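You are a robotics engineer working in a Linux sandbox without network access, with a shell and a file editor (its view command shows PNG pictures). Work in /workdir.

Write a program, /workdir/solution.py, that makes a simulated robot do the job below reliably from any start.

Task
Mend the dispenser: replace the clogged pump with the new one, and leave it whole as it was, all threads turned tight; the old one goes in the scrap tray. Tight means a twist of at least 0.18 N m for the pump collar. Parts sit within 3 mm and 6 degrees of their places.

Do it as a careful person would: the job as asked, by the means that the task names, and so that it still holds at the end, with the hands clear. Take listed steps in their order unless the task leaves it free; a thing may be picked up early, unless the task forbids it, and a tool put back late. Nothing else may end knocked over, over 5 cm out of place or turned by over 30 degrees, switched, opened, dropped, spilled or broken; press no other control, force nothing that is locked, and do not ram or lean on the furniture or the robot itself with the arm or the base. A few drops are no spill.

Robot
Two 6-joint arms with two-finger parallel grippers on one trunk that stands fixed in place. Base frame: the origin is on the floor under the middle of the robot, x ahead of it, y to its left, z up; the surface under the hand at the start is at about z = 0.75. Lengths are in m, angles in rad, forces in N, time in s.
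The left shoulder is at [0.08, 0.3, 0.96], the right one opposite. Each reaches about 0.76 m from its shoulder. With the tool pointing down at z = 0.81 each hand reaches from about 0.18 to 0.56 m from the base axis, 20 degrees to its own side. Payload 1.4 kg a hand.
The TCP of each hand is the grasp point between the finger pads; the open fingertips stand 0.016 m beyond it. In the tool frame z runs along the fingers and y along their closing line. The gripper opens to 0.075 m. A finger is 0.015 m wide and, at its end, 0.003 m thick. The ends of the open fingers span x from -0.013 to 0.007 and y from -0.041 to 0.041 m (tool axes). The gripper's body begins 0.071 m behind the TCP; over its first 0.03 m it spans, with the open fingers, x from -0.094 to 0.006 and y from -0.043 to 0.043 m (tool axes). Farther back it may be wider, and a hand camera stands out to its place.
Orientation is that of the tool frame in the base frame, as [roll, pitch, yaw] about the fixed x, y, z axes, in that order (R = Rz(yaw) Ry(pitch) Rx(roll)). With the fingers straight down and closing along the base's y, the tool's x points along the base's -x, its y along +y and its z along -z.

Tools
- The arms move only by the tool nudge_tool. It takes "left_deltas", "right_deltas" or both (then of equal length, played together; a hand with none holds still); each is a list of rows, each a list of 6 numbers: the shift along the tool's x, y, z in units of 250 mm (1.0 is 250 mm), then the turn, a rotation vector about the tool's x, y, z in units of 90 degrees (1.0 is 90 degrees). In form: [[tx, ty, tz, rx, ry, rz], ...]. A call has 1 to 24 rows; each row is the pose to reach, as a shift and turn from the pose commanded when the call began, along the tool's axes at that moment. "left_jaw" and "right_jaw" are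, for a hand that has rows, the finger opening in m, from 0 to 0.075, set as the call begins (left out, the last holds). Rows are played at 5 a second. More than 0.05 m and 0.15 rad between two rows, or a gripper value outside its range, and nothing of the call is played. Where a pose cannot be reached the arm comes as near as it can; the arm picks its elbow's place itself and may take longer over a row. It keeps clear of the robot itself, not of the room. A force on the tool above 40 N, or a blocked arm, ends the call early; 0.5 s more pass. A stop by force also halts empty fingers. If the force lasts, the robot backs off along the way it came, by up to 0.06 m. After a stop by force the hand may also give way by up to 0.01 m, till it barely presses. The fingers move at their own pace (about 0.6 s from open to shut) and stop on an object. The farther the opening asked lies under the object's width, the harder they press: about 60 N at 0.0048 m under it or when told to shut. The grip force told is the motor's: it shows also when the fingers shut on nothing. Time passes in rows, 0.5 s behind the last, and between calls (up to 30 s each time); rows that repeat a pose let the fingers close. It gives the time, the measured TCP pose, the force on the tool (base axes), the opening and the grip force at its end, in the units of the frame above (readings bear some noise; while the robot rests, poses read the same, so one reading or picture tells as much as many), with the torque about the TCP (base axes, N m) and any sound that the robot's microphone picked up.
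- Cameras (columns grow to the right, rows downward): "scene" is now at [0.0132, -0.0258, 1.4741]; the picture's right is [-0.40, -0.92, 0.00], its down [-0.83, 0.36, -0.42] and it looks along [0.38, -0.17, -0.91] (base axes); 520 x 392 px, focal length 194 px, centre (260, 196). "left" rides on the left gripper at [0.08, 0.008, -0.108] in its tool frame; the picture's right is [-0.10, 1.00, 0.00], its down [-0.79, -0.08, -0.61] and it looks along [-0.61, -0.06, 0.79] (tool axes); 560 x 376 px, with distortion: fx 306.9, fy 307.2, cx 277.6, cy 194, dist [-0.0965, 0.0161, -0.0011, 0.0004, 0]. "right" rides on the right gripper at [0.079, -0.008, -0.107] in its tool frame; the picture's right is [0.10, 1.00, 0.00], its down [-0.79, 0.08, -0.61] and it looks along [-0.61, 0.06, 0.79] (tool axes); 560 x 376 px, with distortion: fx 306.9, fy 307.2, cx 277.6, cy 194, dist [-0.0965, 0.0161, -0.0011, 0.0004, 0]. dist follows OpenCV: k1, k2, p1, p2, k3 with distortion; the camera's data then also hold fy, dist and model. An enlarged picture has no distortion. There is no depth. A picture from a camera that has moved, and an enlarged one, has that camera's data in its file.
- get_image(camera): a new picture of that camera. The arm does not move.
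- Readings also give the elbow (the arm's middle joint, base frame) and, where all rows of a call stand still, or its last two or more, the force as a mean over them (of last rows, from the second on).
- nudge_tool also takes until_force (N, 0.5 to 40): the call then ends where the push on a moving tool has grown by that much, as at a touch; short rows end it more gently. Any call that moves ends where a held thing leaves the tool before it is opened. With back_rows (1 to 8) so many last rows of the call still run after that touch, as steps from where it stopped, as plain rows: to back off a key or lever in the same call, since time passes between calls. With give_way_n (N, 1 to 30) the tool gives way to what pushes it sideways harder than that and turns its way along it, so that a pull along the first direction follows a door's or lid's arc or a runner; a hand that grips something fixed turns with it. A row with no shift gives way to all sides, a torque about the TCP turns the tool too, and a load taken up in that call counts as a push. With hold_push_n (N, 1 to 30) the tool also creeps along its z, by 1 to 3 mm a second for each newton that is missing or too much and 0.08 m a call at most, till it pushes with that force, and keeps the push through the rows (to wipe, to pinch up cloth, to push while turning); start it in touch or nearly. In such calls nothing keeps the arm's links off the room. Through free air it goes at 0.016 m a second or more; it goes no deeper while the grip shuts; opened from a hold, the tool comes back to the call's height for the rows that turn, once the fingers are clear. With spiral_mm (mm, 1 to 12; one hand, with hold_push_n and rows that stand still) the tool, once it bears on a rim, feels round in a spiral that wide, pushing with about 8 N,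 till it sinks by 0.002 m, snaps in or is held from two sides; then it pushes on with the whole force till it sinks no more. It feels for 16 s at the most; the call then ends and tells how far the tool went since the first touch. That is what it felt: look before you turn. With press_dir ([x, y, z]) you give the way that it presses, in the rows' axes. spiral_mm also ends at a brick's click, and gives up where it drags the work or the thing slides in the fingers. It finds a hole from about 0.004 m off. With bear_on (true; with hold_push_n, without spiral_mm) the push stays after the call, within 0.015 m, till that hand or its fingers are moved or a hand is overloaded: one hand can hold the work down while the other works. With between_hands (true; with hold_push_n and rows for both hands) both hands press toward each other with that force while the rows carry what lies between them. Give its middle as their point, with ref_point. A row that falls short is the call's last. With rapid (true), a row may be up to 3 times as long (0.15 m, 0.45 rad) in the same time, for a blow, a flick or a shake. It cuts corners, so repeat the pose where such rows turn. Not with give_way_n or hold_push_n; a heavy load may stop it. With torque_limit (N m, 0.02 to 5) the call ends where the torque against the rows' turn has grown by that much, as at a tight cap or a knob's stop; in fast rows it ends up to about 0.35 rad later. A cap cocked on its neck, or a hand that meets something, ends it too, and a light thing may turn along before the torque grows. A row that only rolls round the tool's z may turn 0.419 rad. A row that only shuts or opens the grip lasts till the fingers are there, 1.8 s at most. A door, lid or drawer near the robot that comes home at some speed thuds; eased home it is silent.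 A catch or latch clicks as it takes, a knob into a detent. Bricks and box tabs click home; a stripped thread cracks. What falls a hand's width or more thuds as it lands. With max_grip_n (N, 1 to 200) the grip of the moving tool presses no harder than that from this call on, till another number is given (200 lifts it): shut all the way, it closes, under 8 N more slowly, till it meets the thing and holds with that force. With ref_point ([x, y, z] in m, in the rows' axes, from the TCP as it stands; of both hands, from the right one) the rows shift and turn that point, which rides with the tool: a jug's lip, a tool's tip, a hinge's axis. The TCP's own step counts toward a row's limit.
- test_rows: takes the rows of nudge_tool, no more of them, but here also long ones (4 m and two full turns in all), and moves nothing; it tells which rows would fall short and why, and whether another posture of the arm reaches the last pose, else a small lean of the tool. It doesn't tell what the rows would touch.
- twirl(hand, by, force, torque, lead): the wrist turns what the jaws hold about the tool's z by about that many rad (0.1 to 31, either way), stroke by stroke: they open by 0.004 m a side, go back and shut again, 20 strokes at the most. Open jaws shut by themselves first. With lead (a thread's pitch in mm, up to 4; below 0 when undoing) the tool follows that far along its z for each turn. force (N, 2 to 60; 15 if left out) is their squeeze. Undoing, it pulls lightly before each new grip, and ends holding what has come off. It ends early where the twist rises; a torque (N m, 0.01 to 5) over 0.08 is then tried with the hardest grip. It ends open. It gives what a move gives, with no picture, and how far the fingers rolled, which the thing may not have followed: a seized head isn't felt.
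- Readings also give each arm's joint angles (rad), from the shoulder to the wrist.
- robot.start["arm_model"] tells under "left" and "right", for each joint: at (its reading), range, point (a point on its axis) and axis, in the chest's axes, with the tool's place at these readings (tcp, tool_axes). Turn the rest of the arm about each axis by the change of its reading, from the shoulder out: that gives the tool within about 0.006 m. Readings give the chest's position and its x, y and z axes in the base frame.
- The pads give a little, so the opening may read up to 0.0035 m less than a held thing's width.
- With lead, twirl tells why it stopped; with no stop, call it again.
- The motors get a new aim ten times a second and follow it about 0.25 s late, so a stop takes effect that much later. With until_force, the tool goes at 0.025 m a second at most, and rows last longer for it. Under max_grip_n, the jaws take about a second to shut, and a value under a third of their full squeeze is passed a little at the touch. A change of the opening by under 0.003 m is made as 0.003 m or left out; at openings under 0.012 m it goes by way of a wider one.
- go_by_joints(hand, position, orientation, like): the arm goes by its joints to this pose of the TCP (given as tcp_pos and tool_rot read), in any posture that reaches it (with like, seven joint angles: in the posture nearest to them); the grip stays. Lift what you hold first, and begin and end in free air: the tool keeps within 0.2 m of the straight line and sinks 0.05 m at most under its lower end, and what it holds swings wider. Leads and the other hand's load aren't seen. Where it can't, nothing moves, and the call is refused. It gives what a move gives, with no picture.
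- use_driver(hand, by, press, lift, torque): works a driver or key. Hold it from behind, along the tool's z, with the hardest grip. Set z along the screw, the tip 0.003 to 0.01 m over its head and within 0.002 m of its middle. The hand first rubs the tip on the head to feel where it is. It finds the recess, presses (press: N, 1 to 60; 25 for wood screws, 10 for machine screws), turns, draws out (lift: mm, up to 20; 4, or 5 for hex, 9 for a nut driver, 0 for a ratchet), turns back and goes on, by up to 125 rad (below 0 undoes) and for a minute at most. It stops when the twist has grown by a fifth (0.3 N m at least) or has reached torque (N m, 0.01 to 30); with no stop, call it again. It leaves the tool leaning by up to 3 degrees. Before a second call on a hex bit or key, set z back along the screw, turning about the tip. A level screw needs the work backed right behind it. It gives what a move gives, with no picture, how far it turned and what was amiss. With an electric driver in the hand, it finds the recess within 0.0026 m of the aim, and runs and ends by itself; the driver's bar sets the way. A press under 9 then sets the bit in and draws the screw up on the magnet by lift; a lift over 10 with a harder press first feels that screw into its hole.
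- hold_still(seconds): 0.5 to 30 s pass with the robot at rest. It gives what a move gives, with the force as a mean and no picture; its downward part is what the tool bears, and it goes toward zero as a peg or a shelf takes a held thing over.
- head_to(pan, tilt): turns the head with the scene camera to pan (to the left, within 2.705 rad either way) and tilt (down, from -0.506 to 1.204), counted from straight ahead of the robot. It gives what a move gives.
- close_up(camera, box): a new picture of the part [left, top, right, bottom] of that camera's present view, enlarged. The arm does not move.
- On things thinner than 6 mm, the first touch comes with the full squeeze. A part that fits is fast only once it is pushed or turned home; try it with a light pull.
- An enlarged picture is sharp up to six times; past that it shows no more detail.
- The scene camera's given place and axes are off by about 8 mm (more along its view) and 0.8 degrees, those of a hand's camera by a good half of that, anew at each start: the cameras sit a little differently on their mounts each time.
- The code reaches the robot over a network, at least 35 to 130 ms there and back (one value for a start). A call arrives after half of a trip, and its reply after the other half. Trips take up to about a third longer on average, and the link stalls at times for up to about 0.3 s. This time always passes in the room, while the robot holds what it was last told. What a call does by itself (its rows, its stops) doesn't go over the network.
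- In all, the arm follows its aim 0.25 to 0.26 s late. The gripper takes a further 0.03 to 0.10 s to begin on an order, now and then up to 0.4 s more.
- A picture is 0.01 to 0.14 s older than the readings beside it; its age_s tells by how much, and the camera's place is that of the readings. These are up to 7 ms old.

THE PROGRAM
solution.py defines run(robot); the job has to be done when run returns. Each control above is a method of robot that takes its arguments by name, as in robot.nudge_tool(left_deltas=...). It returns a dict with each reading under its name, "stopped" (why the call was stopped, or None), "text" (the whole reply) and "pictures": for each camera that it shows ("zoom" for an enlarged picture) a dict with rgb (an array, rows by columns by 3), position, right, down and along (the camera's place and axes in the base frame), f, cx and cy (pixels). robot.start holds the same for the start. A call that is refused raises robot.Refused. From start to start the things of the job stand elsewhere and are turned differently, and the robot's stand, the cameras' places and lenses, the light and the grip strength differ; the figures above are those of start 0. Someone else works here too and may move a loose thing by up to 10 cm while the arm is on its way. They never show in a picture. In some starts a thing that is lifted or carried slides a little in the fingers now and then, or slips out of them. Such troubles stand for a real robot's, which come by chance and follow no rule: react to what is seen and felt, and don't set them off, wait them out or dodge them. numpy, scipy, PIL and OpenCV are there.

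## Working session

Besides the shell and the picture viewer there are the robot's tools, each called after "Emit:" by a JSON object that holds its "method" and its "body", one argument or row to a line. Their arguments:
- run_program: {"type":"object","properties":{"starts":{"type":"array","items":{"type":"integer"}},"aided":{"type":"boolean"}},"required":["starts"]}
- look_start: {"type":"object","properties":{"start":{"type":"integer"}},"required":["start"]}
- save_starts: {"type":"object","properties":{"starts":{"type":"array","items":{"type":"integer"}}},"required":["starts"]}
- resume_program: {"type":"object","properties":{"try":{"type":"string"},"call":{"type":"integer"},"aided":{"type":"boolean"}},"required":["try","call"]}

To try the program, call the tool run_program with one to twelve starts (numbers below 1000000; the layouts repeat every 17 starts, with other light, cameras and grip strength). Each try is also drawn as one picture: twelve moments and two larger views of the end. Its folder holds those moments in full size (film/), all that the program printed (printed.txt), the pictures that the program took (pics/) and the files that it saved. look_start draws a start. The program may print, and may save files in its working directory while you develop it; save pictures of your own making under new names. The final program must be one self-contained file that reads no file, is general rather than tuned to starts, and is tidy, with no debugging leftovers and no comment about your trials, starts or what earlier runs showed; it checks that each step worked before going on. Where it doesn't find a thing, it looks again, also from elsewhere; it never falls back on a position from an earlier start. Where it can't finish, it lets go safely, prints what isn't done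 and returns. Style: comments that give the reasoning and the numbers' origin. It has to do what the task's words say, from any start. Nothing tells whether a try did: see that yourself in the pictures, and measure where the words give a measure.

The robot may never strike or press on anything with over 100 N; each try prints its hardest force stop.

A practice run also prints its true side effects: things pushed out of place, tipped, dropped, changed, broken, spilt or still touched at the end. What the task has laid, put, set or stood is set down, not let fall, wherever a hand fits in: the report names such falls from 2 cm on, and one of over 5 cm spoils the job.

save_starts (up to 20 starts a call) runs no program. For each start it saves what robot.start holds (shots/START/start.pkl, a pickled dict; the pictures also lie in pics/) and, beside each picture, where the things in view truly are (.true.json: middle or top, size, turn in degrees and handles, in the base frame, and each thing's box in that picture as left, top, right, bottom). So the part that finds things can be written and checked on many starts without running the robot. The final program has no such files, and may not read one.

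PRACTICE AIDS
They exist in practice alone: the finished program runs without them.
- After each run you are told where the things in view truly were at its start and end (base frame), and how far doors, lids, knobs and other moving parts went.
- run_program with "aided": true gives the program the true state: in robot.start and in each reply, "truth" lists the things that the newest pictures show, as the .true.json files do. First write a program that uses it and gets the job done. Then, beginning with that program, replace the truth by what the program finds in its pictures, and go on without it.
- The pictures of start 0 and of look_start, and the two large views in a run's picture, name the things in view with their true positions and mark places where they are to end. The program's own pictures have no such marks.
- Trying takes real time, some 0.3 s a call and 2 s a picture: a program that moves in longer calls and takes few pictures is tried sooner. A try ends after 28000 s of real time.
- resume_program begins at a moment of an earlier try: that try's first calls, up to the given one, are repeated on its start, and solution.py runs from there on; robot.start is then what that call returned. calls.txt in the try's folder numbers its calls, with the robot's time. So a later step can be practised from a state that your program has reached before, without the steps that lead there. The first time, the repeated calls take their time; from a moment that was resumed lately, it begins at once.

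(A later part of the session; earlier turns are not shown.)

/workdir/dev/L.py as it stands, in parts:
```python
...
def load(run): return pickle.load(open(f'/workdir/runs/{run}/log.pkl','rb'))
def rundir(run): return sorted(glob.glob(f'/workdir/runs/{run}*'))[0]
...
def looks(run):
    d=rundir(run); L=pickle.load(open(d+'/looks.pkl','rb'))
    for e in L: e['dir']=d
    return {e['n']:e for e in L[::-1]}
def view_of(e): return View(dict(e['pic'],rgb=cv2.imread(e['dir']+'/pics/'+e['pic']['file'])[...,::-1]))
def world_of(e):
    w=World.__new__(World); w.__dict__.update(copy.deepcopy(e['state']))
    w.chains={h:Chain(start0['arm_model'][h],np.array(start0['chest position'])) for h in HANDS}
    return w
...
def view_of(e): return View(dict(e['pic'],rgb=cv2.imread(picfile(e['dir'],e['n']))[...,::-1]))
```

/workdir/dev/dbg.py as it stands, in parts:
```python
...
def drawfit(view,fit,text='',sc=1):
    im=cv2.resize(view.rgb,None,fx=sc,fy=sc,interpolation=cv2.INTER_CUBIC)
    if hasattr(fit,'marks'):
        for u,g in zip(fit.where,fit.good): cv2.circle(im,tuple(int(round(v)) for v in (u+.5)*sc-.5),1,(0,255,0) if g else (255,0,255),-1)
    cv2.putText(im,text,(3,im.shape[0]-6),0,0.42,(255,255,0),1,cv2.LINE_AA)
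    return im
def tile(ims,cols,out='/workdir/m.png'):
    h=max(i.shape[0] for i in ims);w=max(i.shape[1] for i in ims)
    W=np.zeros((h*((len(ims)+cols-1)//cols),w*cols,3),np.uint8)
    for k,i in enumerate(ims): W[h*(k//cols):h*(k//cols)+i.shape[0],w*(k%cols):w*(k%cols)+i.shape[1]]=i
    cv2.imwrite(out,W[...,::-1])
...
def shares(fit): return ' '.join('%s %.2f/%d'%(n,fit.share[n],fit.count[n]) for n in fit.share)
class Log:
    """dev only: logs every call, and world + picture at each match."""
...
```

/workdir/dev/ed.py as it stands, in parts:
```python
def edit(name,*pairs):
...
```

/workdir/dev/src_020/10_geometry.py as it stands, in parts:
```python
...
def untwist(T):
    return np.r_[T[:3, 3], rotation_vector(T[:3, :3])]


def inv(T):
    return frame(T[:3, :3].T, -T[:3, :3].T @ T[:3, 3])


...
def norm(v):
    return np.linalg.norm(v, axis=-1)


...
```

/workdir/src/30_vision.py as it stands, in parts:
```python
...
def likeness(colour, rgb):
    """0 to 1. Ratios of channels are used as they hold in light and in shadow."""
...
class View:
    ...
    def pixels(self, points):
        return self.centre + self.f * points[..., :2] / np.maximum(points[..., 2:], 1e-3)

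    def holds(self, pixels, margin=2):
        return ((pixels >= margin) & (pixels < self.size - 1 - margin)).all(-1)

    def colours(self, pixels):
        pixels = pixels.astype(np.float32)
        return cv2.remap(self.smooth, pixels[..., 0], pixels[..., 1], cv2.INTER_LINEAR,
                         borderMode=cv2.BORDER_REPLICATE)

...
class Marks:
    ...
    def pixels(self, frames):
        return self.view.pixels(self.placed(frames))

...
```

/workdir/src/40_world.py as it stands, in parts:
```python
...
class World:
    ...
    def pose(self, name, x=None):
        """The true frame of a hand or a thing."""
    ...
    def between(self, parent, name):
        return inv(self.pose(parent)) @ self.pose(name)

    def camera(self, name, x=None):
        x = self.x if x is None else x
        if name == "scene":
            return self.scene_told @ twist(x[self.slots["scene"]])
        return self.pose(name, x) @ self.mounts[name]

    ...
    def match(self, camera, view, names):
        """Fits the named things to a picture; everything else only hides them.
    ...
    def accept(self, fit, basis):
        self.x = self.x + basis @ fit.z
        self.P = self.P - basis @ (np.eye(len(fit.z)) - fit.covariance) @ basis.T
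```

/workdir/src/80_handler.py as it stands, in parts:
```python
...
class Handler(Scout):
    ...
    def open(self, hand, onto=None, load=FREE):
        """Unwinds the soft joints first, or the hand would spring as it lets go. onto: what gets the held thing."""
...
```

```bash
cd /workdir && cat dev/dbg.py dev/wrap.py dev/jump.py dev/sum.sh dev/lg.sh dev/ed.py dev/resume.py dev/L.py
```

```text
import pickle,copy,sys,traceback
np.set_printoptions(precision=2,suppress=True,linewidth=170)
TN={'bottle':'hand wash dispenser','cover':'dust cover','head':'pump head','collar':'pump collar','old pump':'clogged pump','new pump':'new pump','spares':'green spares tray','scrap':'scrap tray'}
def truth_pose(t): return standing(t['centre'],t['yaw']*DEG,t['foot_top_z'][0])
def drawfit(view,fit,text='',sc=1):
    im=cv2.resize(view.rgb,None,fx=sc,fy=sc,interpolation=cv2.INTER_CUBIC)
    if hasattr(fit,'marks'):
        for u,g in zip(fit.where,fit.good): cv2.circle(im,tuple(int(round(v)) for v in (u+.5)*sc-.5),1,(0,255,0) if g else (255,0,255),-1)
    cv2.putText(im,text,(3,im.shape[0]-6),0,0.42,(255,255,0),1,cv2.LINE_AA)
    return im
def tile(ims,cols,out='/workdir/m.png'):
    h=max(i.shape[0] for i in ims);w=max(i.shape[1] for i in ims)
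    W=np.zeros((h*((len(ims)+cols-1)//cols),w*cols,3),np.uint8)
    for k,i in enumerate(ims): W[h*(k//cols):h*(k//cols)+i.shape[0],w*(k%cols):w*(k%cols)+i.shape[1]]=i
    cv2.imwrite(out,W[...,::-1])
_Fit_init=Fit.__init__
def _fi(self,view,bodies,scene,z,*a,**k):
    _Fit_init(self,view,bodies,scene,z,*a,**k)
    if hasattr(self,'marks'): self.where=self.marks.pixels(scene(self.z)[0])
Fit.__init__=_fi
def shares(fit): return ' '.join('%s %.2f/%d'%(n,fit.share[n],fit.count[n]) for n in fit.share)
class Log:
    """dev only: logs every call, and world + picture at each match."""
    lines=[]; looks=[]; calls=[]; truth={}; n=0; pic=None; tag=''
    @classmethod
    def say(c,*a):
        c.lines.append(' '.join(str(x) for x in a)); open('log.txt','w').write('\n'.join(c.lines)+'\n')
    @classmethod
    def save(c): pickle.dump(c.states,open('states.pkl','wb')); pickle.dump(c.looks,open('looks.pkl','wb')); pickle.dump(c.calls,open('calls.pkl','wb'))
def extra(r): return ' | '.join(l for l in r['text'].split('\n') if l.strip() and not any(l.startswith(k) for k in('t:','left_','right_','chest','head pan','left joints','right joints','truth')))[:400]
if 'Rig' in globals():
    _call=Rig.call
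    def _c(self,name,**kw):
        r=_call(self,name,**kw); Log.n+=1
        Log.calls.append((name,kw,{a:b for a,b in r.items() if a not in('pictures','arm_model')}))
        if r.get('truth'):
            for t in r['truth']: Log.truth[t['name']]=dict(t,n=Log.n)
        for k,p in (r.get('pictures') or {}).items():
            Log.pic=dict({a:b for a,b in p.items() if a!='rgb'},file='%03d_%s.png'%(Log.n,k))
        if name not in('get_image','close_up'):
            h=kw.get('hand') or ('right' if 'right_deltas' in kw else 'left')
            o={k:(np.round(v,3).tolist() if not isinstance(v,(str,bool)) else v) for k,v in kw.items() if 'deltas' not in k and k!='hand'}
            d=kw.get(h+'_deltas')
            if h+'_tcp_pos' in r:
                Log.say(' #%d t%.0f %s %s'%(Log.n,r['t'],name[:5],h[0]),'' if d is None else '%dx%s'%(len(d),np.round(np.array(d[-1])*[250,250,250,90,90,90],1).tolist()),o or '','p',np.round(self.world.place(h)*1e3,1).tolist(),'F',r[h+'_contact_force'],'Mz',r[h+'_moment'][2],'w %.1f g %.0f'%(r[h+'_width']*1e3,r[h+'_grip_force']),extra(r))
        return r
    Rig.call=_c
    _match=World.match
    def _m(self,camera,view,names,*a,**k):
        st={k_:copy.deepcopy(v) for k_,v in self.__dict__.items() if k_ not in('chains','readings')}
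        st['readings']={a_:b for a_,b in self.readings.items() if a_ not in('pictures','truth','arm_model','text')}
        if Log.pic and sum(e['n']==Log.n for e in Log.looks[-8:])<6: Log.looks.append(dict(n=Log.n,tag=Log.tag,camera=camera,names=list(names),pic=Log.pic,state=st,truth=dict(Log.truth)))
        fit,basis=_match(self,camera,view,names,*a,**k)
        if Log.pic: Log.say(' #%d look %s x%.1f z2 %.0f'%(Log.n,camera,view.f/307,fit.z@fit.z),shares(fit))
        return fit,basis
    World.match=_m
def tell(rig,*names):
    for n in names:
        t=Log.truth.get(TN[n]); s='    = %s'%n
        if n in rig.world.things:
            T=rig.world.pose(n); s+=' est %s yaw %.0f tilt %.1f'%(np.round(T[:3,3]*1e3,1).tolist(),yaw_of(T)/DEG,tilt_of(T)/DEG)
        if t: s+=' TRUE(#%d) %s z %s yaw %s tilt %s'%(t['n'],t['centre'],t['foot_top_z'],t['yaw'],t['tilt'])
        Log.say(s)

def state_of(m):
    w={k:v for k,v in m.world.__dict__.items() if k not in('chains','readings')}
    w['chains']={h:c.__dict__ for h,c in m.world.chains.items()}
    w['readings']={a:b for a,b in m.world.readings.items() if a not in('pictures','truth','arm_model','text')}
    own={k:v for k,v in m.__dict__.items() if k not in('robot','world','space','lenses','rise','survey')}
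    return dict(world=w,own=own,maps=(m.space.to_edge.astype(np.float16),m.space.to_clutter.astype(np.float16)),lenses={c:(v.f,v.centre,v.size) for c,v in m.lenses.items()},n=Log.n)
def restore(robot,S):
    m=Mender.__new__(Mender); m.robot=robot; m.__dict__.update(S['own']); w=m.world=World.__new__(World); w.__dict__.update(S['world']); w.chains={}
    for h,d in S['world']['chains'].items(): w.chains[h]=Chain.__new__(Chain); w.chains[h].__dict__.update(d)
    m.space=Space(w); m.space.to_edge,m.space.to_clutter=[a.astype(float) for a in S['maps']]; m.lenses={}
    for c,(f,ce,si) in S['lenses'].items(): v=m.lenses[c]=View.__new__(View); v.f,v.centre,v.size=f,ce,si
    Log.base=S['n']+S.get('base',0)
    return m
Log.states={}; Log.base=0; Log.depth=0
def _step(name):
    f=getattr(Mender,name)
    def g(self,*a,**k):
        if name=='steady' and self.steadied or name=='release' and not self.steadied: return f(self,*a,**k)
        label=name+' '+' '.join(x for x in a if isinstance(x,str))
        Log.say('>>',label,'@%d'%Log.n,'t%.0f'%self.world.readings.get('t',0)); Log.states.setdefault(Log.n,pickle.dumps(dict(state_of(self),base=Log.base)))
        if name=='withdraw': Log.say('!! TROUBLE',sys.exc_info()[1],[(t.name,t.lineno) for t in traceback.extract_tb(sys.exc_info()[2])if t.name not in('g','_c')][2:])
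        r=f(self,*a,**k)
        if name in('survey',): tell(self,'bottle','spares','scrap')
        if name in('carry_bottle','steady'): tell(self,'bottle')
        if name in('park','check_seat','take_off'): tell(self,a[0])
        if name=='find_nozzle': tell(self,'head','bottle')
        return r
    setattr(Mender,name,g)
if 'Mender' in globals():
    for _n in('survey','carry_bottle','steady','take_off','park','scrap_old_pump','put_on','screw_on','release','fetch','line_up','withdraw','check_seat','set_down','unscrew','find_nozzle','aim_nozzle'):
        if hasattr(Mender,_n): _step(_n)

if 'Mender' in globals():
    _put=World.put
    def _p(self,name,parent,T,sigma):
        if sigma is World.SEATED and name in self.things and self.parent(name)=='bottle' and Log.n: Log.say('SEATED',name,untwist(inv(T)@self.between('bottle',name))*[1e3,1e3,1e3,57,57,57])
        _put(self,name,parent,T,sigma)
    World.put=_p
_run=run
def run(robot):
    try: _run(robot)
    except Exception:
        import traceback; Log.say(traceback.format_exc()); print(traceback.format_exc()[-600:])
    finally: Log.save()
# jump.py RUN : moves of things that no hand is near, and in-hand slides (truth)
import sys,pickle,glob,numpy as np
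for d in sorted(glob.glob(f'/workdir/runs/{sys.argv[1]}*')):
    C=pickle.load(open(d+'/calls.pkl','rb')); last={}; near={}
    for i,(name,kw,r) in enumerate(C):
        if 'left_tcp_pos' in r:
            for k,(n,c) in last.items(): near[k]=min([near[k]]+[np.linalg.norm(np.array(r[h+'_tcp_pos'])-c) for h in('left','right') if r[h+'_grip_force']>8])
        for t in r.get('truth') or []:
            c=np.array(t.get('centre',[0,0,0])); k=t['name']
            if k in last and np.linalg.norm(c-last[k][1])>.006 and near[k]>.13: print(d.split('/')[-1],k,'calls',last[k][0],i+1,last[k][1],'->',c,'tilt',t.get('tilt'))
            if k not in last or name in('get_image','close_up') or np.linalg.norm(c-last[k][1])>.001: last[k]=i+1,c; near[k]=9
#!/bin/bash
# sum.sh RUN : troubles, sounds and seats of all tries of a run
for d in /workdir/runs/$1*; do echo "== $(basename $d) $(grep -c . $d/calls.txt) calls"; grep -E '^!!|heard|Error|stopped|out of reach' $d/log.txt | grep -Ev 'heard: (pop|snap) *$' | sed -e 's/, /,/g; s/\.0,/,/g' | cut -c1-${2:-260} | head -${3:-8}; done
#!/bin/bash
# lg.sh RUN FROM TO [grep -v pattern]: compact log lines of calls FROM..TO
awk -v a=$2 -v b=$3 '{if(match($0,/^ #[0-9]+/)){n=substr($0,3,RLENGTH-2)+0}; if(n>=a&&n<=b)print}' /workdir/runs/$1*/log.txt | grep -Ev "${4:-zzzz}" | sed -e 's/, /,/g; s/\.0,/,/g; s/\.0\]/]/g; s/ nudge / /; s/^ *//' | cut -c1-330
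def edit(name,*pairs):
    import glob
    p=glob.glob(f'/workdir/src/{name}*')[0]; s=open(p).read()
    for a,b in zip(pairs[::2],pairs[1::2]):
        if isinstance(a,tuple):
            i=s.index(a[0]); j=s.index(a[1],i+1) if a[1] else len(s); s=s[:i]+b+s[j:]
        else:
            assert s.count(a)==1,(name,s.count(a),a); s=s.replace(a,b)
    open(p,'w').write(s)
# resume.py RUN N [body.py]: dev build that goes on from the state saved at call N of RUN
import sys,pickle,glob,base64,zlib,subprocess
d=sorted(glob.glob(f'/workdir/runs/{sys.argv[1]}*'))[0]; S=pickle.load(open(d+'/states.pkl','rb'))[int(sys.argv[2])]
body=open(sys.argv[3]).read() if len(sys.argv)>3 else 'def go(m):\n    m.rise=lambda:0; s=m.survey\n    def first(): m.survey=s\n    m.survey=first; m.work()\n'
open('/workdir/dev/_resume.py','w').write(f"\nimport base64,zlib\nSTATE=pickle.loads(zlib.decompress(base64.b64decode({base64.b64encode(zlib.compress(S))!r})))\n{body}\ndef run(robot): go(restore(robot,STATE))\n")
subprocess.run(['/workdir/build.sh','dev','dev/_resume.py']); s=pickle.loads(S); print(d.split('/')[-1],'call',s['n']+s['base'])
import sys,pickle,json,glob,time,copy
for f in sorted(glob.glob('/workdir/src/[1-8]*.py')): exec(compile(open(f).read(),f,'exec'))
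exec(compile(open('/workdir/dev/dbg.py').read(),'dbg.py','exec'))
def load(run): return pickle.load(open(f'/workdir/runs/{run}/log.pkl','rb'))
def rundir(run): return sorted(glob.glob(f'/workdir/runs/{run}*'))[0]
start0=pickle.load(open('/workdir/shots/0/start.pkl','rb'))
def looks(run):
    d=rundir(run); L=pickle.load(open(d+'/looks.pkl','rb'))
    for e in L: e['dir']=d
    return {e['n']:e for e in L[::-1]}
def view_of(e): return View(dict(e['pic'],rgb=cv2.imread(e['dir']+'/pics/'+e['pic']['file'])[...,::-1]))
def world_of(e):
    w=World.__new__(World); w.__dict__.update(copy.deepcopy(e['state']))
    w.chains={h:Chain(start0['arm_model'][h],np.array(start0['chest position'])) for h in HANDS}
    return w
def calls(run): return pickle.load(open(rundir(run)+'/calls.pkl','rb'))
_files={}
def picfile(d,n):
    if d not in _files:
        C=pickle.load(open(d+'/calls.pkl','rb')); ns=[i+1 for i,c in enumerate(C) if c[0] in('get_image','close_up')]
        F=sorted((f for f in glob.glob(d+'/pics/*.png') if '/000_' not in f),key=lambda f:int(f.split('/')[-1].split('_')[0]))
        if len(F)!=len(ns): print('pics',len(F),'calls',len(ns))
        _files[d]=dict(zip(ns,F))
    return _files[d][n]
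def view_of(e): return View(dict(e['pic'],rgb=cv2.imread(picfile(e['dir'],e['n']))[...,::-1]))
```

```bash
cd /workdir && dev/sum.sh 022 200 6; for r in 022_start35 022_start41; do grep -n -A14 '>> check_seat' runs/$r*/log.txt | cut -c1-200 | head -36; done
```

```text
== 022_start34 688 calls
!! TROUBLE there is no room to take the bottle [('carry_bottle',1489),('choose_grip',1247)]
== 022_start35 608 calls
!! TROUBLE the new pump does not sit right [('check_seat',1782)]
!! TROUBLE the new pump does not sit right [('check_seat',1782)]
!! TROUBLE the new pump does not sit right [('check_seat',1782)]
!! TROUBLE the new pump does not sit right [('check_seat',1782)]
== 022_start37 659 calls
== 022_start38 653 calls
== 022_start39 665 calls
== 022_start41 615 calls
!! TROUBLE the new pump does not sit right [('check_seat',1782)]
!! TROUBLE the new pump does not sit right [('check_seat',1782)]
!! TROUBLE the new pump does not sit right [('check_seat',1782)]
!! TROUBLE the new pump does not sit right [('check_seat',1782)]
== 022_start42 689 calls
== 022_start43 686 calls
404:>> check_seat new pump @337 t462
405- #338 look left x1.6 z2 0 bottle 0.79/133 new pump 0.93/111
406- #339 look left x1.7 z2 1 bottle 0.72/136 new pump 0.95/110
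407- #339 look left x1.7 z2 1 bottle 0.78/134 new pump 0.96/111
408- #339 look left x1.7 z2 1 bottle 0.76/144 new pump 0.55/112
409- #339 look left x1.7 z2 0 bottle 0.74/151 new pump 0.38/112
410- #340 look right x1.7 z2 1 bottle 0.59/102 new pump 0.73/56
411- #340 look right x1.7 z2 2 bottle 0.37/101 new pump 0.91/69
412- #340 look right x1.7 z2 1 bottle 0.31/99 new pump 0.91/68
413- #341 look right x1.7 z2 0 bottle 0.41/105 new pump 0.61/59
414- #341 look right x1.7 z2 2 bottle 0.42/109 new pump 0.93/69
415- #341 look right x1.7 z2 1 bottle 0.46/104 new pump 0.72/69
416- #341 look right x1.7 z2 0 bottle 0.46/104 new pump 0.48/77
417->> withdraw  @341 t462
418-!! TROUBLE the new pump does not sit right [('check_seat', 1782)]
--
539:>> check_seat new pump @426 t564
540- #427 look left x1.6 z2 1 bottle 0.74/134 new pump 0.89/110
541- #428 look left x1.6 z2 1 bottle 0.78/135 new pump 0.88/110
542- #428 look left x1.6 z2 2 bottle 0.77/132 new pump 0.94/112
543- #428 look left x1.6 z2 2 bottle 0.76/142 new pump 0.59/112
544- #428 look left x1.6 z2 1 bottle 0.73/150 new pump 0.40/112
545- #429 look right x1.7 z2 1 bottle 0.47/102 new pump 0.73/55
546- #429 look right x1.7 z2 1 bottle 0.37/100 new pump 0.92/66
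547- #429 look right x1.7 z2 1 bottle 0.35/97 new pump 0.88/67
548- #430 look right x1.7 z2 1 bottle 0.37/104 new pump 0.50/62
549- #430 look right x1.7 z2 1 bottle 0.37/104 new pump 0.91/68
550- #430 look right x1.7 z2 1 bottle 0.37/104 new pump 0.69/70
551- #430 look right x1.7 z2 0 bottle 0.35/104 new pump 0.47/77
552->> withdraw  @430 t564
553-!! TROUBLE the new pump does not sit right [('check_seat', 1782)]
--
673:>> check_seat new pump @510 t662
674- #511 look left x1.6 z2 0 bottle 0.77/136 new pump 0.91/109
675- #512 look left x1.6 z2 0 bottle 0.75/137 new pump 0.93/109
676- #512 look left x1.6 z2 2 bottle 0.76/135 new pump 0.98/110
421:>> check_seat new pump @337 t489
422- #338 look left x1.6 z2 1 bottle 0.62/140 new pump 0.83/109
423- #339 look left x1.7 z2 1 bottle 0.64/142 new pump 0.80/109
424- #339 look left x1.7 z2 1 bottle 0.60/140 new pump 0.89/114
425- #339 look left x1.7 z2 1 bottle 0.63/146 new pump 0.51/114
426- #339 look left x1.7 z2 0 bottle 0.61/155 new pump 0.31/113
427- #340 look right x1.7 z2 1 bottle 0.40/103 new pump 0.71/55
428- #340 look right x1.7 z2 1 bottle 0.32/104 new pump 0.91/70
429- #340 look right x1.7 z2 1 bottle 0.30/102 new pump 0.92/71
430- #341 look right x1.7 z2 2 bottle 0.31/108 new pump 0.67/61
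431- #341 look right x1.7 z2 2 bottle 0.29/107 new pump 0.93/69
432- #341 look right x1.7 z2 1 bottle 0.31/107 new pump 0.65/68
433- #341 look right x1.7 z2 0 bottle 0.30/107 new pump 0.46/76
434->> withdraw  @341 t489
435-!! TROUBLE the new pump does not sit right [('check_seat', 1782)]
--
556:>> check_seat new pump @425 t590
557- #426 look left x1.6 z2 1 bottle 0.73/139 new pump 0.89/110
558- #427 look left x1.6 z2 1 bottle 0.71/138 new pump 0.86/111
559- #427 look left x1.6 z2 1 bottle 0.75/137 new pump 0.89/111
560- #427 look left x1.6 z2 5 bottle 0.73/136 new pump 0.76/113
561- #427 look left x1.6 z2 0 bottle 0.69/153 new pump 0.34/113
562- #428 look right x1.7 z2 1 bottle 0.39/100 new pump 0.67/55
563- #428 look right x1.7 z2 2 bottle 0.29/98 new pump 0.96/67
564- #428 look right x1.7 z2 1 bottle 0.32/99 new pump 0.93/67
565- #429 look right x1.7 z2 1 bottle 0.32/105 new pump 0.62/60
566- #429 look right x1.7 z2 2 bottle 0.33/104 new pump 0.93/69
567- #429 look right x1.7 z2 1 bottle 0.32/105 new pump 0.68/69
568- #429 look right x1.7 z2 0 bottle 0.31/105 new pump 0.45/76
569->> withdraw  @429 t590
570-!! TROUBLE the new pump does not sit right [('check_seat', 1782)]
--
693:>> check_seat new pump @514 t692
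694- #515 look left x1.7 z2 2 bottle 0.76/135 new pump 0.86/110
695- #516 look left x1.7 z2 1 bottle 0.75/135 new pump 0.86/110
696- #516 look left x1.7 z2 5 bottle 0.76/134 new pump 0.88/112
```

```bash
cd /workdir/dev && cat show2.py cand.py raw.py; python3 show2.py 2 022_start35:338 022_start35:340 022_start41:338 022_start41:340; python3 - <<'E'
from L import *
for r in ('022_start35','022_start41'):
    L=looks(r); e=L[340]
    for k in('new pump','hand wash dispenser'): print(r,k,e['truth'][k])
E
```

```text
from L import *
# show2.py COLS RUN:n ... : best of all logged hypotheses at those looks
ims=[]
for a in sys.argv[2:]:
    run,n=a.split(':'); d=rundir(run); E=[dict(e,dir=d) for e in pickle.load(open(d+'/looks.pkl','rb')) if e['n']==int(n)]
    if not E: ims.append(cv2.imread(picfile(d,int(n)))[...,::-1].copy()); continue
    v=view_of(E[0]); fits=[world_of(e).match(e['camera'],v,e['names'])[0] for e in E]; fit=max(fits,key=lambda f:f.score)
    print(a,[(round(f.score),round(float(f.found),2)) for f in fits if f.score>-1e9])
    ims.append(drawfit(v,fit,'%s z2 %.0f '%(n,fit.z@fit.z)+shares(fit)))
sc=float(__import__('os').environ.get('SC',.8)); tile([cv2.resize(i,None,fx=sc,fy=sc,interpolation=cv2.INTER_AREA) for i in ims],int(sys.argv[1]))
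from L import *
# cand.py RUN:n ... : all candidate fits of the first hypothesis
ims=[]
for a in sys.argv[1:]:
    run,n=a.split(':'); e=looks(run)[int(n)]; w=world_of(e); v=view_of(e); F=[]
    def best_fit(view,bodies,scene,n):
        zero=np.zeros(n); F[:]=[Fit(view,bodies,scene,z) for z in [zero]+guesses(view,bodies,scene,zero)]; 
        f0=Fit(view,bodies,scene,zero,reaches=(2,)); f0.where=f0.marks.pixels(scene(zero)[0]); F.insert(0,f0); return F[0]
    sys.modules["L"].best_fit=best_fit; w.match(e['camera'],v,e['names'])
    for f in F: print(a,round(f.score),round(f.z@f.z,1),shares(f))
    for f in F[:2]+[max(F,key=lambda f:f.score)]:
        im=drawfit(v,f,'',2); c=(2*f.where.mean(0)).astype(int); x=np.clip(c[0]-200,0,720); y=np.clip(c[1]-200,0,752-420); ims.append(im[y:y+420,x:x+400])
tile(ims,3)
# raw.py COLS SCALE RUN:n ... : raw pictures
import sys,pickle,glob,cv2,numpy as np
def pf(run,n):
    d=sorted(glob.glob(f'/workdir/runs/{run}*'))[0]
    C=pickle.load(open(d+'/calls.pkl','rb')); ns=[i+1 for i,c in enumerate(C) if c[0] in('get_image','close_up')]
    F=sorted((f for f in glob.glob(d+'/pics/*.png') if '/000_' not in f),key=lambda f:int(f.split('/')[-1].split('_')[0]))
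    k=min(range(len(ns)),key=lambda i:abs(ns[i]-n-.1)); return F[k],ns[k]
ims=[];sc=float(sys.argv[2]);cols=int(sys.argv[1])
for a in sys.argv[3:]:
    run,n=a.split(':'); f,n=pf(run,int(n)); im=cv2.imread(f); im=(255*(im/255.)**.7).astype(np.uint8); im=cv2.resize(im,None,fx=sc,fy=sc,interpolation=cv2.INTER_AREA)
    cv2.putText(im,'%s:%d %s'%(run[-8:],n,f.split('_')[-1][:-4]),(3,im.shape[0]-5),0,.38,(0,255,255),1,cv2.LINE_AA); ims.append(im)
h=max(i.shape[0] for i in ims);w=max(i.shape[1] for i in ims)
W=np.zeros((h*((len(ims)+cols-1)//cols),w*cols,3),np.uint8)
for k,i in enumerate(ims): W[h*(k//cols):h*(k//cols)+i.shape[0],w*(k%cols):w*(k%cols)+i.shape[1]]=i
cv2.imwrite('/workdir/m.png',W)
022_start35:338 [(92, 0.86)]
022_start35:340 [(36, 0.65), (41, 0.63), (38, 0.6)]
022_start41:338 [(73, 0.73)]
022_start41:340 [(30, 0.53), (42, 0.61), (42, 0.6)]
022_start35 new pump {'name': 'new pump', 'centre': [0.363, 0.146, 0.839], 'size': [0.027, 0.027, 0.136], 'yaw': -83.0, 'tilt': 0, 'foot_top_z': [0.771, 0.907], 'n': 340}
022_start35 hand wash dispenser {'name': 'hand wash dispenser', 'centre': [0.362, 0.146, 0.81], 'size': [0.058, 0.058, 0.121], 'yaw': -54.0, 'tilt': 0, 'foot_top_z': [0.75, 0.871], 'n': 340}
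022_start41 new pump {'name': 'new pump', 'centre': [0.369, 0.147, 0.839], 'size': [0.027, 0.027, 0.136], 'yaw': -104.0, 'tilt': 0, 'foot_top_z': [0.771, 0.907], 'n': 340}
022_start41 hand wash dispenser {'name': 'hand wash dispenser', 'centre': [0.368, 0.146, 0.81], 'size': [0.058, 0.058, 0.121], 'yaw': -144.0, 'tilt': 0, 'foot_top_z': [0.75, 0.871], 'n': 340}
```

View /workdir/m.png

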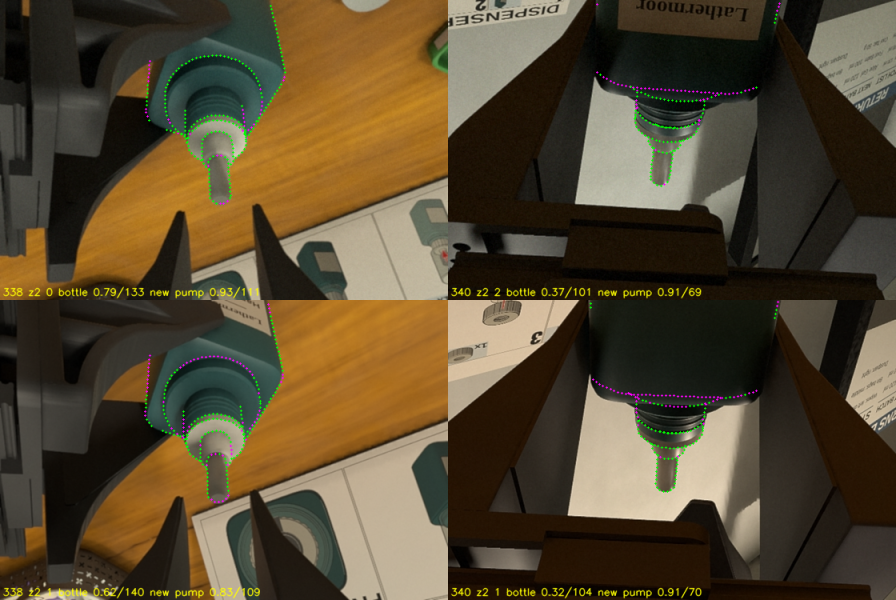

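```bash
cd /workdir/dev && cat > z1.py <<'E'
from L import *
ims=[]
for a in sys.argv[1:]:
    run,n=a.split(':'); e=looks(run)[int(n)]; w=world_of(e); v=view_of(e)
    fit,_=w.match(e['camera'],v,e['names']); print(a,shares(fit),fit.z@fit.z)
    v.rgb=(255*(v.rgb/255.)**.45).astype(np.uint8)
    im=drawfit(v,fit,'',2); ims.append(im[100:520,300:900])
tile(ims,2)
E
python3 z1.py 022_start35:340 022_start41:340; grep -A8 'check_seat new' ../runs/022_start3[789]/log.txt | grep right | cut -c1-120
```

```text
022_start35:340 bottle 0.59/102 new pump 0.73/56 1.283810400233775
022_start41:340 bottle 0.40/103 new pump 0.71/55 1.074010239894608
../runs/022_start37/log.txt- #334 look right x1.8 z2 1 bottle 0.66/101 new pump 0.67/57
../runs/022_start37/log.txt- #335 look right x1.8 z2 1 bottle 0.69/103 new pump 0.90/60
../runs/022_start37/log.txt- #335 look right x1.8 z2 2 bottle 0.69/102 new pump 0.56/57
../runs/022_start38/log.txt- #332 look right x1.8 z2 1 bottle 0.61/122 new pump 0.71/58
../runs/022_start38/log.txt- #332 look right x1.8 z2 1 bottle 0.44/101 new pump 0.90/63
../runs/022_start38/log.txt- #332 look right x1.8 z2 1 bottle 0.58/102 new pump 0.95/61
../runs/022_start39/log.txt- #342 look right x1.8 z2 1 bottle 0.69/106 new pump 0.97/60
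../runs/022_start39/log.txt- #343 look right x1.8 z2 0 bottle 0.71/107 new pump 0.95/60
../runs/022_start39/log.txt- #343 look right x1.8 z2 3 bottle 0.64/107 new pump 0.90/58
```

View /workdir/m.png

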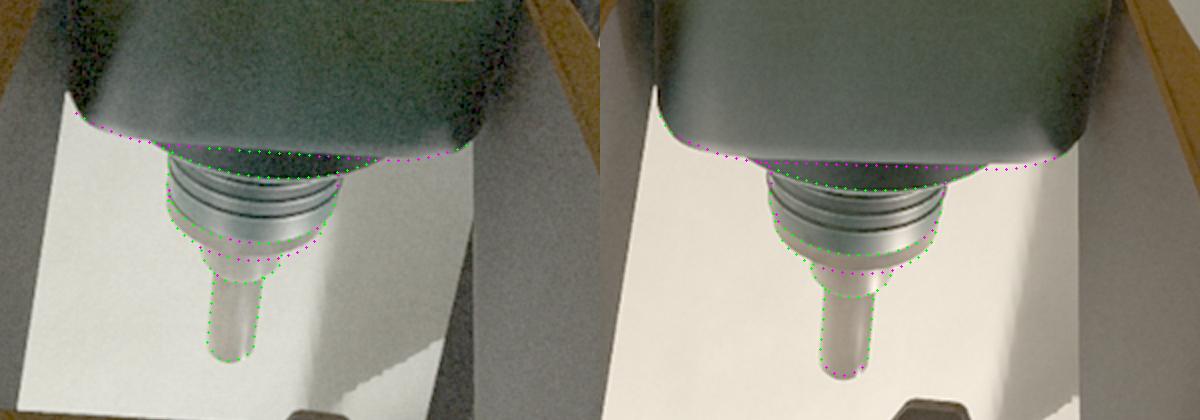

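```bash
cd /workdir/dev && cat reg.py regd.py fq.py d7.py; ls ../runs | tail -40 | tr '\n' ' '; du -sh ../runs; df -h /workdir | tail -1
```

```text
# reg.py SRC OUT RUN.. : refit the first logged hypothesis of every 2nd look
import sys,pickle,glob,time,copy
src=sys.argv[1]
for f in sorted(glob.glob(src+'/[1-8]*.py')): exec(compile(open(f).read(),f,'exec'))
exec(open('/workdir/dev/L.py').read().split("exec(compile(open(f)")[1].split('\n',1)[1])
out={}
for run in sys.argv[3:]:
    L=looks(run)
    for n,e in sorted(L.items()):
        if e['camera']=='scene' or n%2: continue
        w=world_of(e); fit,b=w.match(e['camera'],view_of(e),e['names'])
        if fit.score>-1e9:
            w.accept(fit,b); out[run,n]=(fit.found,fit.score,{k:inv(w.camera(e['camera']))@w.pose(k) for k in e['names'] if fit.count[k]>15})
pickle.dump(out,open(sys.argv[2],'wb'))
import pickle,numpy as np
a,b=[pickle.load(open(f'/tmp/{x}.pkl','rb')) for x in 'ab']
print(len(a),np.mean([v[0] for v in a.values()]),np.mean([v[0] for v in b.values()]))
for k in a:
    if k in b:
        d={n:round(1e3*np.linalg.norm(a[k][2][n][:3,3]-b[k][2][n][:3,3]),1) for n in a[k][2] if n in b[k][2]}
        if max(d.values(),default=0)>1 or b[k][0]<.5: print(k,'%.2f %.2f | %.0f %.0f'%(a[k][0],b[k][0],a[k][1],b[k][1]),{n:float(v) for n,v in d.items() if v>1})
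# fq.py RUN.. : the weakest looks (best hypothesis as logged)
import sys,re,glob
rows=[]
for run in sys.argv[2:]:
  for d in sorted(glob.glob(f'/workdir/runs/{run}*')):
    best={};step=''
    for l in open(d+'/log.txt'):
        if l.startswith('>>'): step=l[3:].split('@')[0].strip()
        m=re.match(r' #(\d+) look (\w+) x(\S+) z2 (\d+) (.*)',l)
        if m:
            p=re.findall(r'([a-z ]+) (\d\.\d\d)/(\d+)',m[5]); n=sum(int(c) for _,_,c in p); f=sum(float(s)*int(c) for _,s,c in p)/max(n,1)
            if f>=best.get(m[1],(-1,))[0]: best[m[1]]=(f,d.split('/')[-1],m[1],m[2],step,m[5])
    rows+=best.values()
rows.sort(); import numpy as np
print(len(rows),np.percentile([r[0] for r in rows],[1,2,5,10,25,50]).round(2))
for r in rows[:int(sys.argv[1])]: print('%.2f'%r[0],*r[1:])
from L import *
# scrap placement plan from a saved state
class R:
    class Refused(Exception): pass
S=pickle.loads(pickle.load(open(rundir('020_start3')+'/states.pkl','rb'))[245]); m=restore(R,S); Log.say=lambda *a:0
def bring(h,T): 
    g=m.holding(h,T); print(g[:3,3],np.array(angles_of(g))/DEG,m.world.chains[h].ease(g)); raise SystemExit
m.bring=bring; t=time.time()
try: m.scrap_old_pump()
finally: print(time.time()-t)
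006_start1 006_start6 007_start6 008_start6 009_start6 010_start6 011_start6 012_start6 013_start6 014_start6 015_start17 015_start26 015_start27 015_start28 015_start31 015_start33 016_start9 017_start6 018_start6 019_start6 020_start0 020_start1 020_start2 020_start3 021_start0 021_start1 021_start2 021_start3 021_start4 021_start5 021_start7 021_start8 022_start34 022_start35 022_start37 022_start38 022_start39 022_start41 022_start42 022_start43 1.8G	../runs
/dev/vda        252G  3.5G   78G   5% /
```

```bash
cd /workdir/dev && rm -rf src_022 && cp -r ../src src_022 && python3 - <<'E'
from ed import edit
edit('30',('        start, normals = self.pixels(frames), self.normals[:, None]','        peak = np.pad('),
'''        start, normals = self.pixels(frames), self.normals[:, None]
        steps = np.arange(-reach - 1.0, reach + 2)
        line = start[:, None] + steps[:, None] * normals
        rgb = {out: np.mean([self.view.colours(line + out * normals + k * normals[..., ::-1] * [-1, 1])
                             for k in (-1.5, 0, 1.5)], 0) for out in (-8, -3, -1, 0, 1, 3)}
        slope = norm(rgb[1] - rgb[-1])
        score = slope / (slope + 0.1 * (rgb[0].mean(2) + 25))
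        for colour in set(self.colour) - {None}:
            like = lambda out: likeness(colour, rgb[out][self.colour == colour])
            inside = np.maximum(like(-3), 0.6 * like(-8))  # a glossy rim mirrors what is behind it
            score[self.colour == colour] *= (0.05 + 0.95 * inside) * (1 - 0.6 * like(3))
''',
'''        score, steps = score * peak * self.view.holds(line[:, 3:-3]), steps[3:-3]
''','''        score = score * peak * self.view.holds(line)
''')
E
RUNS="022_start35 022_start41 022_start38 021_start1"; time (python3 reg.py src_022 /tmp/a.pkl $RUNS & python3 reg.py ../src /tmp/b.pkl $RUNS; wait); python3 regd.py | head -50
```

```text
235 0.7835006918809709 0.7920314723870566
('022_start35', 430) 0.42 0.42 | 13 13 {}
('022_start35', 514) 0.46 0.45 | 16 15 {}
('022_start35', 602) 0.40 0.40 | 12 12 {}
('022_start41', 518) 0.42 0.42 | 17 17 {}
real	1m24.369s
user	2m45.033s
sys	0m0.396s
```

```bash
cd /workdir/dev && cat > z2.py <<'E'
from L import *
Log.say=lambda *a:0
for a in sys.argv[1:]:
    run,n=a.split(':'); d=rundir(run); E=[dict(e,dir=d) for e in pickle.load(open(d+'/looks.pkl','rb')) if e['n']==int(n)]
    v=view_of(E[0])
    for e in E:
        w=world_of(e); b0=inv(w.camera(e['camera']))@w.pose('bottle'); fit,b=w.match(e['camera'],v,e['names']); w.accept(fit,b)
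        print(a,round(fit.score,1),round(fit.z@fit.z,1),shares(fit),untwist(inv(b0)@inv(w.camera(e['camera']))@w.pose('bottle'))*[1e3,1e3,1e3,57,57,57])
E
python3 z2.py 022_start35:340 022_start41:340 022_start35:339 022_start41:339 022_start35:429 022_start41:428 022_start38:332
```

```text
022_start35:340 37.1 1.3 bottle 0.62/102 new pump 0.73/56 [ 0.02 -0.03  0.04 -0.    0.04 -0.21]
022_start35:340 39.9 1.7 bottle 0.36/100 new pump 0.90/68 [ 1.58  0.19 -2.97 -0.13  0.18 -1.19]
022_start35:340 38.7 0.7 bottle 0.32/98 new pump 0.93/68 [ 3.88 -0.29 -1.47 -0.15  0.03 -0.24]
022_start41:340 33.5 1.1 bottle 0.45/103 new pump 0.75/55 [-0.1  -0.07 -0.07 -0.04 -0.02 -0.03]
022_start41:340 41.8 1.5 bottle 0.32/104 new pump 0.91/70 [ 0.2   1.56 -2.96 -0.04 -0.07 -0.05]
022_start41:340 41.0 1.1 bottle 0.29/100 new pump 0.93/70 [ 0.28  2.81 -2.14  0.03 -0.06  0.23]
022_start35:339 92.0 0.7 bottle 0.75/136 new pump 0.95/110 [-0.16  0.08  0.08  0.06  0.11  0.05]
022_start35:339 94.8 1.5 bottle 0.80/134 new pump 0.96/111 [ 0.26 -0.28 -0.34 -0.03 -0.07  0.03]
022_start35:339 56.4 1.2 bottle 0.78/144 new pump 0.55/112 [ 0.16 -0.22 -0.22 -0.03 -0.03  0.02]
022_start35:339 40.4 0.3 bottle 0.75/151 new pump 0.38/112 [ 0.04 -0.1  -0.14  0.02  0.04  0.04]
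022_start41:339 73.3 0.5 bottle 0.69/142 new pump 0.80/109 [ 0.18 -0.   -0.08 -0.05  0.02 -0.02]
022_start41:339 80.0 1.5 bottle 0.65/140 new pump 0.89/114 [ 0.31  0.17 -0.16  0.07 -0.1   0.  ]
022_start41:339 44.5 1.3 bottle 0.67/146 new pump 0.51/114 [ 0.44  0.18 -0.24  0.06 -0.13 -0.03]
022_start41:339 29.1 0.4 bottle 0.65/155 new pump 0.33/113 [ 0.38  0.12 -0.21  0.01 -0.08 -0.03]
022_start35:429 33.6 1.0 bottle 0.51/101 new pump 0.73/55 [-0.11  0.07  0.01 -0.    0.05 -0.01]
022_start35:429 40.2 1.2 bottle 0.40/100 new pump 0.92/66 [ 2.26  0.09 -2.42 -0.1   0.09 -0.73]
022_start35:429 37.0 0.8 bottle 0.35/98 new pump 0.87/68 [ 3.57  0.09 -1.56 -0.12 -0.   -4.71]
022_start41:428 29.9 0.9 bottle 0.40/100 new pump 0.73/55 [-0.02 -0.08  0.03 -0.    0.01 -0.01]
022_start41:428 41.1 1.5 bottle 0.31/99 new pump 0.96/67 [ 0.02  1.71 -2.73 -0.07 -0.16 -1.  ]
022_start41:428 39.1 1.3 bottle 0.32/99 new pump 0.90/68 [ 0.4   2.12 -2.53 -0.04 -0.2  -2.23]
022_start38:332 45.1 1.2 bottle 0.67/121 new pump 0.72/58 [-0.01  0.09  0.03  0.02  0.06 -0.07]
022_start38:332 38.2 0.6 bottle 0.42/101 new pump 0.92/63 [ 2.   -0.99 -0.79 -0.12 -0.03 -0.38]
022_start38:332 41.3 0.5 bottle 0.57/102 new pump 0.92/61 [ 2.8  -0.95  0.   -0.12 -0.02 -2.37]
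```

```bash
cd /workdir/dev && cat > z3.py <<'E'
from L import *
Log.say=lambda *a:0
for a in sys.argv[1:]:
    run,n=a.split(':'); e=looks(run)[int(n)]; w=world_of(e); v=view_of(e)
    fit,b=w.match(e['camera'],v,e['names']); m=fit.marks
    for k in np.nonzero(m.colour=='teal')[0][::3]:
        p=fit.where[k]; nrm=m.normals[k]
        c=v.colours((p+np.array([-10,-6,-3,0,3,6])[:,None]*nrm)[None])[0]
        print(p.round(),fit.good[k],' '.join('%d,%d,%d'%tuple(x) for x in c),likeness('teal',c).round(1))
E
python3 z3.py 022_start41:340 022_start35:340
```

```text
[415.   4.] True 25,25,15 31,31,21 44,42,32 73,66,53 91,82,67 91,83,68 [1.  0.8 0.3 0.  0.  0. ]
[412.  19.] True 21,23,12 28,29,19 45,43,32 45,36,24 50,36,19 94,83,68 [1.  1.  0.4 0.1 0.1 0. ]
[377. 129.] True 15,16,12 24,25,21 51,48,41 82,75,63 100,92,75 102,92,76 [0.7 0.1 0.  0.  0.  0. ]
[363. 133.] False 37,38,32 61,59,51 100,93,81 188,174,152 187,172,148 181,167,143 [0.2 0.  0.  0.  0.  0. ]
[348. 134.] False 30,33,28 48,49,42 121,114,97 205,190,164 206,190,164 206,190,165 [0.5 0.1 0.  0.  0.  0. ]
[333. 134.] False 30,33,27 44,48,41 52,54,47 36,37,31 66,62,50 202,187,161 [0.7 0.3 0.1 0.2 0.1 0. ]
[318. 133.] False 28,33,27 43,46,40 48,51,45 20,22,19 22,23,19 22,24,19 [0.8 0.4 0.1 0.5 0.4 0.6]
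[303. 133.] False 29,34,27 42,47,41 50,53,47 7,10,5 7,9,5 8,10,6 [0.8 0.5 0.2 1.  1.  1. ]
[288. 132.] False 29,34,28 41,46,40 48,53,47 6,9,6 5,8,5 7,9,6 [0.8 0.4 0.2 1.  1.  1. ]
[273. 132.] False 30,35,29 39,44,38 48,52,46 10,13,10 9,12,9 11,15,11 [0.8 0.5 0.2 1.  1.  1. ]
[258. 131.] False 30,35,28 40,45,38 50,54,47 19,24,19 19,23,18 19,23,18 [0.8 0.5 0.2 0.9 0.9 1. ]
[243. 131.] False 35,38,31 47,50,43 59,61,55 25,30,24 23,29,23 30,35,28 [0.4 0.3 0.1 0.9 1.  0.9]
[228. 130.] False 36,38,33 52,53,46 68,70,62 46,44,34 188,174,151 193,178,151 [0.3 0.1 0.1 0.3 0.  0. ]
[213. 128.] False 41,43,36 55,54,47 83,81,71 171,158,138 194,179,153 194,178,153 [0.2 0.  0.  0.  0.  0. ]
[199. 123.] False 48,48,42 51,50,44 61,61,53 80,77,66 182,169,146 196,180,154 [0.1 0.  0.  0.  0.  0. ]
[186. 116.] True 31,34,29 28,32,27 27,31,26 63,59,48 191,176,151 193,177,151 [0.6 0.7 0.6 0.1 0.  0. ]
[178.  13.] True 25,28,18 27,29,20 33,35,25 48,45,34 37,28,18 30,15,2 [1.  1.  1.  0.3 0.  0. ]
[415.   3.] True 16,22,16 23,27,20 26,30,24 41,45,37 67,67,57 60,59,52 [1.  1.  0.9 0.6 0.1 0. ]
[412.  18.] True 14,21,12 20,25,20 26,31,25 46,49,40 67,64,55 67,66,58 [1.  1.  0.9 0.4 0.  0. ]
[383. 122.] True 3,5,4 5,7,4 3,5,3 49,50,44 72,73,64 54,53,46 [0.8 1.  1.  0.1 0.1 0. ]
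[368. 127.] False 20,24,22 26,30,26 49,51,46 78,78,72 80,80,69 77,78,68 [0.5 0.6 0.1 0.  0.  0.1]
[354. 130.] False 12,20,15 31,36,33 48,51,46 77,78,67 80,81,69 82,81,70 [1.  0.4 0.2 0.1 0.1 0.1]
[339. 130.] True 15,21,18 27,34,30 38,43,40 45,46,41 83,82,72 85,82,72 [1.  0.7 0.2 0.  0.  0. ]
[324. 129.] False 15,22,16 28,34,31 34,40,35 11,17,15 12,16,14 13,15,12 [1.  0.5 0.7 1.  0.9 0.5]
[309. 127.] True 16,25,22 21,31,27 30,39,38 5,9,7 4,7,5 4,7,5 [1.  1.  0.6 1.  1.  1. ]
[294. 126.] True 16,25,22 24,32,30 32,40,37 7,11,9 5,8,6 4,7,6 [1.  0.9 0.6 0.9 1.  1. ]
[279. 125.] True 19,29,25 24,32,29 29,37,35 6,13,11 5,12,9 5,11,8 [1.  0.9 0.7 1.  1.  1. ]
[264. 124.] False 17,23,20 28,35,33 32,41,38 14,21,18 13,19,17 13,19,17 [1.  0.7 0.7 1.  1.  0.9]
[249. 123.] False 21,27,24 30,37,33 37,45,41 28,35,30 23,29,25 22,29,27 [0.8 0.9 0.6 0.9 1.  0.8]
[234. 122.] False 30,37,33 36,43,40 46,53,50 29,36,33 56,61,56 113,114,102 [0.8 0.5 0.2 0.7 0.1 0. ]
[219. 120.] False 34,39,36 41,47,43 57,59,54 153,154,141 165,164,150 169,168,152 [0.3 0.3 0.1 0.  0.  0. ]
[205. 115.] False 37,44,40 48,52,49 70,73,67 114,114,104 168,167,151 167,167,150 [0.4 0.1 0.1 0.  0.  0. ]
[191. 109.] True 12,14,11 12,13,10 9,13,8 68,68,59 167,165,149 165,163,147 [0.9 0.3 1.  0.1 0.  0. ]
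[183.   8.] True 26,32,24 33,40,30 48,50,41 26,19,9 21,12,1 26,15,2 [1.  1.  0.4 0.3 0.  0. ]
```

```bash
cd /workdir/dev && cp src_022/30_vision.py ../src/30_vision.py && python3 - <<'E'
from ed import edit
edit('30','''            score[self.colour == colour] *= (0.05 + 0.95 * like[:, :-6]) * (1 - 0.6 * like[:, 6:])
''','''            suits = (0.05 + 0.95 * like[:, :-6]) * (1 - 0.6 * like[:, 6:])
            # Colour tells which edge is meant. Close by it counts for less, as a glossy rim turns grey.
            score[self.colour == colour] *= np.maximum(suits, 0.5 if reach <= 3 else 0)
''')
E
python3 z2.py 022_start35:340 022_start41:340 022_start35:429 022_start41:428 022_start38:332; RUNS="022_start35 022_start41 022_start38 021_start1"; python3 reg.py ../src /tmp/b.pkl $RUNS; python3 regd.py | head -50
```

```text
022_start35:340 45.7 1.2 bottle 0.82/102 new pump 0.75/56 [ 0.1   0.02 -0.02  0.    0.02 -0.2 ]
022_start35:340 41.9 1.6 bottle 0.42/101 new pump 0.91/69 [ 1.83 -0.07 -2.83 -0.15  0.18 -0.8 ]
022_start35:340 44.7 1.1 bottle 0.80/102 new pump 0.80/55 [ 0.76 -0.4   0.18 -0.04 -0.01 -1.45]
022_start41:340 39.1 1.2 bottle 0.54/103 new pump 0.82/55 [-0.11 -0.03 -0.1  -0.03 -0.01  0.01]
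022_start41:340 42.3 1.5 bottle 0.34/104 new pump 0.91/70 [ 0.21  1.57 -2.94 -0.04 -0.09  0.  ]
022_start41:340 41.8 1.3 bottle 0.30/102 new pump 0.92/71 [ 0.16  1.75 -2.81 -0.04 -0.07  0.15]
022_start35:429 37.3 1.1 bottle 0.62/101 new pump 0.73/55 [-0.06  0.04  0.01 -0.    0.04  0.01]
022_start35:429 42.0 1.2 bottle 0.48/100 new pump 0.92/66 [ 2.34  0.1  -2.38 -0.1   0.08 -0.79]
022_start35:429 38.5 0.9 bottle 0.42/98 new pump 0.88/67 [ 3.76  0.13 -1.42 -0.12 -0.01 -5.25]
022_start41:428 32.4 1.0 bottle 0.53/100 new pump 0.67/55 [-0.05  0.02  0.08  0.    0.01 -0.06]
022_start41:428 40.9 1.5 bottle 0.31/98 new pump 0.96/67 [ 0.02  1.81 -2.67 -0.06 -0.15 -0.97]
022_start41:428 41.0 1.3 bottle 0.35/98 new pump 0.94/67 [ 0.3   2.01 -2.54 -0.05 -0.19 -2.55]
022_start38:332 49.4 1.2 bottle 0.73/122 new pump 0.72/58 [ 0.1   0.06  0.01  0.02  0.04 -0.08]
022_start38:332 38.3 0.6 bottle 0.42/101 new pump 0.92/63 [ 2.01 -1.   -0.77 -0.13 -0.03 -0.45]
022_start38:332 41.9 0.6 bottle 0.59/99 new pump 0.92/61 [ 2.17 -1.26 -0.4  -0.11 -0.08 -2.64]
235 0.7835006918809709 0.8225657042671848
('022_start35', 430) 0.42 0.44 | 13 14 {}
('022_start35', 514) 0.46 0.49 | 16 18 {}
('022_start35', 602) 0.40 0.42 | 12 13 {}
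('022_start41', 360) 0.84 0.84 | 71 75 {'bottle': 1.7, 'new pump': 1.9}
('022_start41', 456) 0.76 0.81 | 50 53 {'bottle': 1.6, 'new pump': 1.7}
('022_start41', 518) 0.42 0.43 | 17 17 {}
('022_start41', 542) 0.80 0.84 | 71 75 {'bottle': 1.4, 'new pump': 1.5}
```

```bash
cd /workdir/dev && cat > z1.py <<'E'
from L import *
Log.say=lambda *a:0
ims=[]
for a in sys.argv[1:]:
    run,n=a.split(':'); e=looks(run)[int(n)]; w=world_of(e); v=view_of(e)
    fit,_=w.match(e['camera'],v,e['names']); print(a,shares(fit),fit.z@fit.z,(inv(w.camera(e['camera']))@w.pose('bottle'))[:3,3]*1e3, w.between('bottle','new pump')[:3,3]*1e3)
    v.rgb=(255*(v.rgb/255.)**.5).astype(np.uint8)
    im=drawfit(v,fit,'',4); c=(4*fit.where[fit.marks.owner=='new pump'].mean(0)).astype(int); ims.append(im[c[1]-330:c[1]+200,c[0]-330:c[0]+220])
tile(ims,3)
E
python3 z1.py 022_start41:428 022_start35:429 022_start39:342
```

```text
022_start41:428 bottle 0.53/100 new pump 0.67/55 1.0056475516950638 [  2.42 -77.9  118.61] [ 0.  0. 24.]
022_start35:429 bottle 0.62/101 new pump 0.73/55 1.053524569274238 [ 10.92 -77.06 121.74] [-0.  0. 24.]
022_start39:342 bottle 0.88/105 new pump 0.97/60 1.0960095630097941 [  2.91 -80.36 127.67] [-0.  0. 24.]
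```

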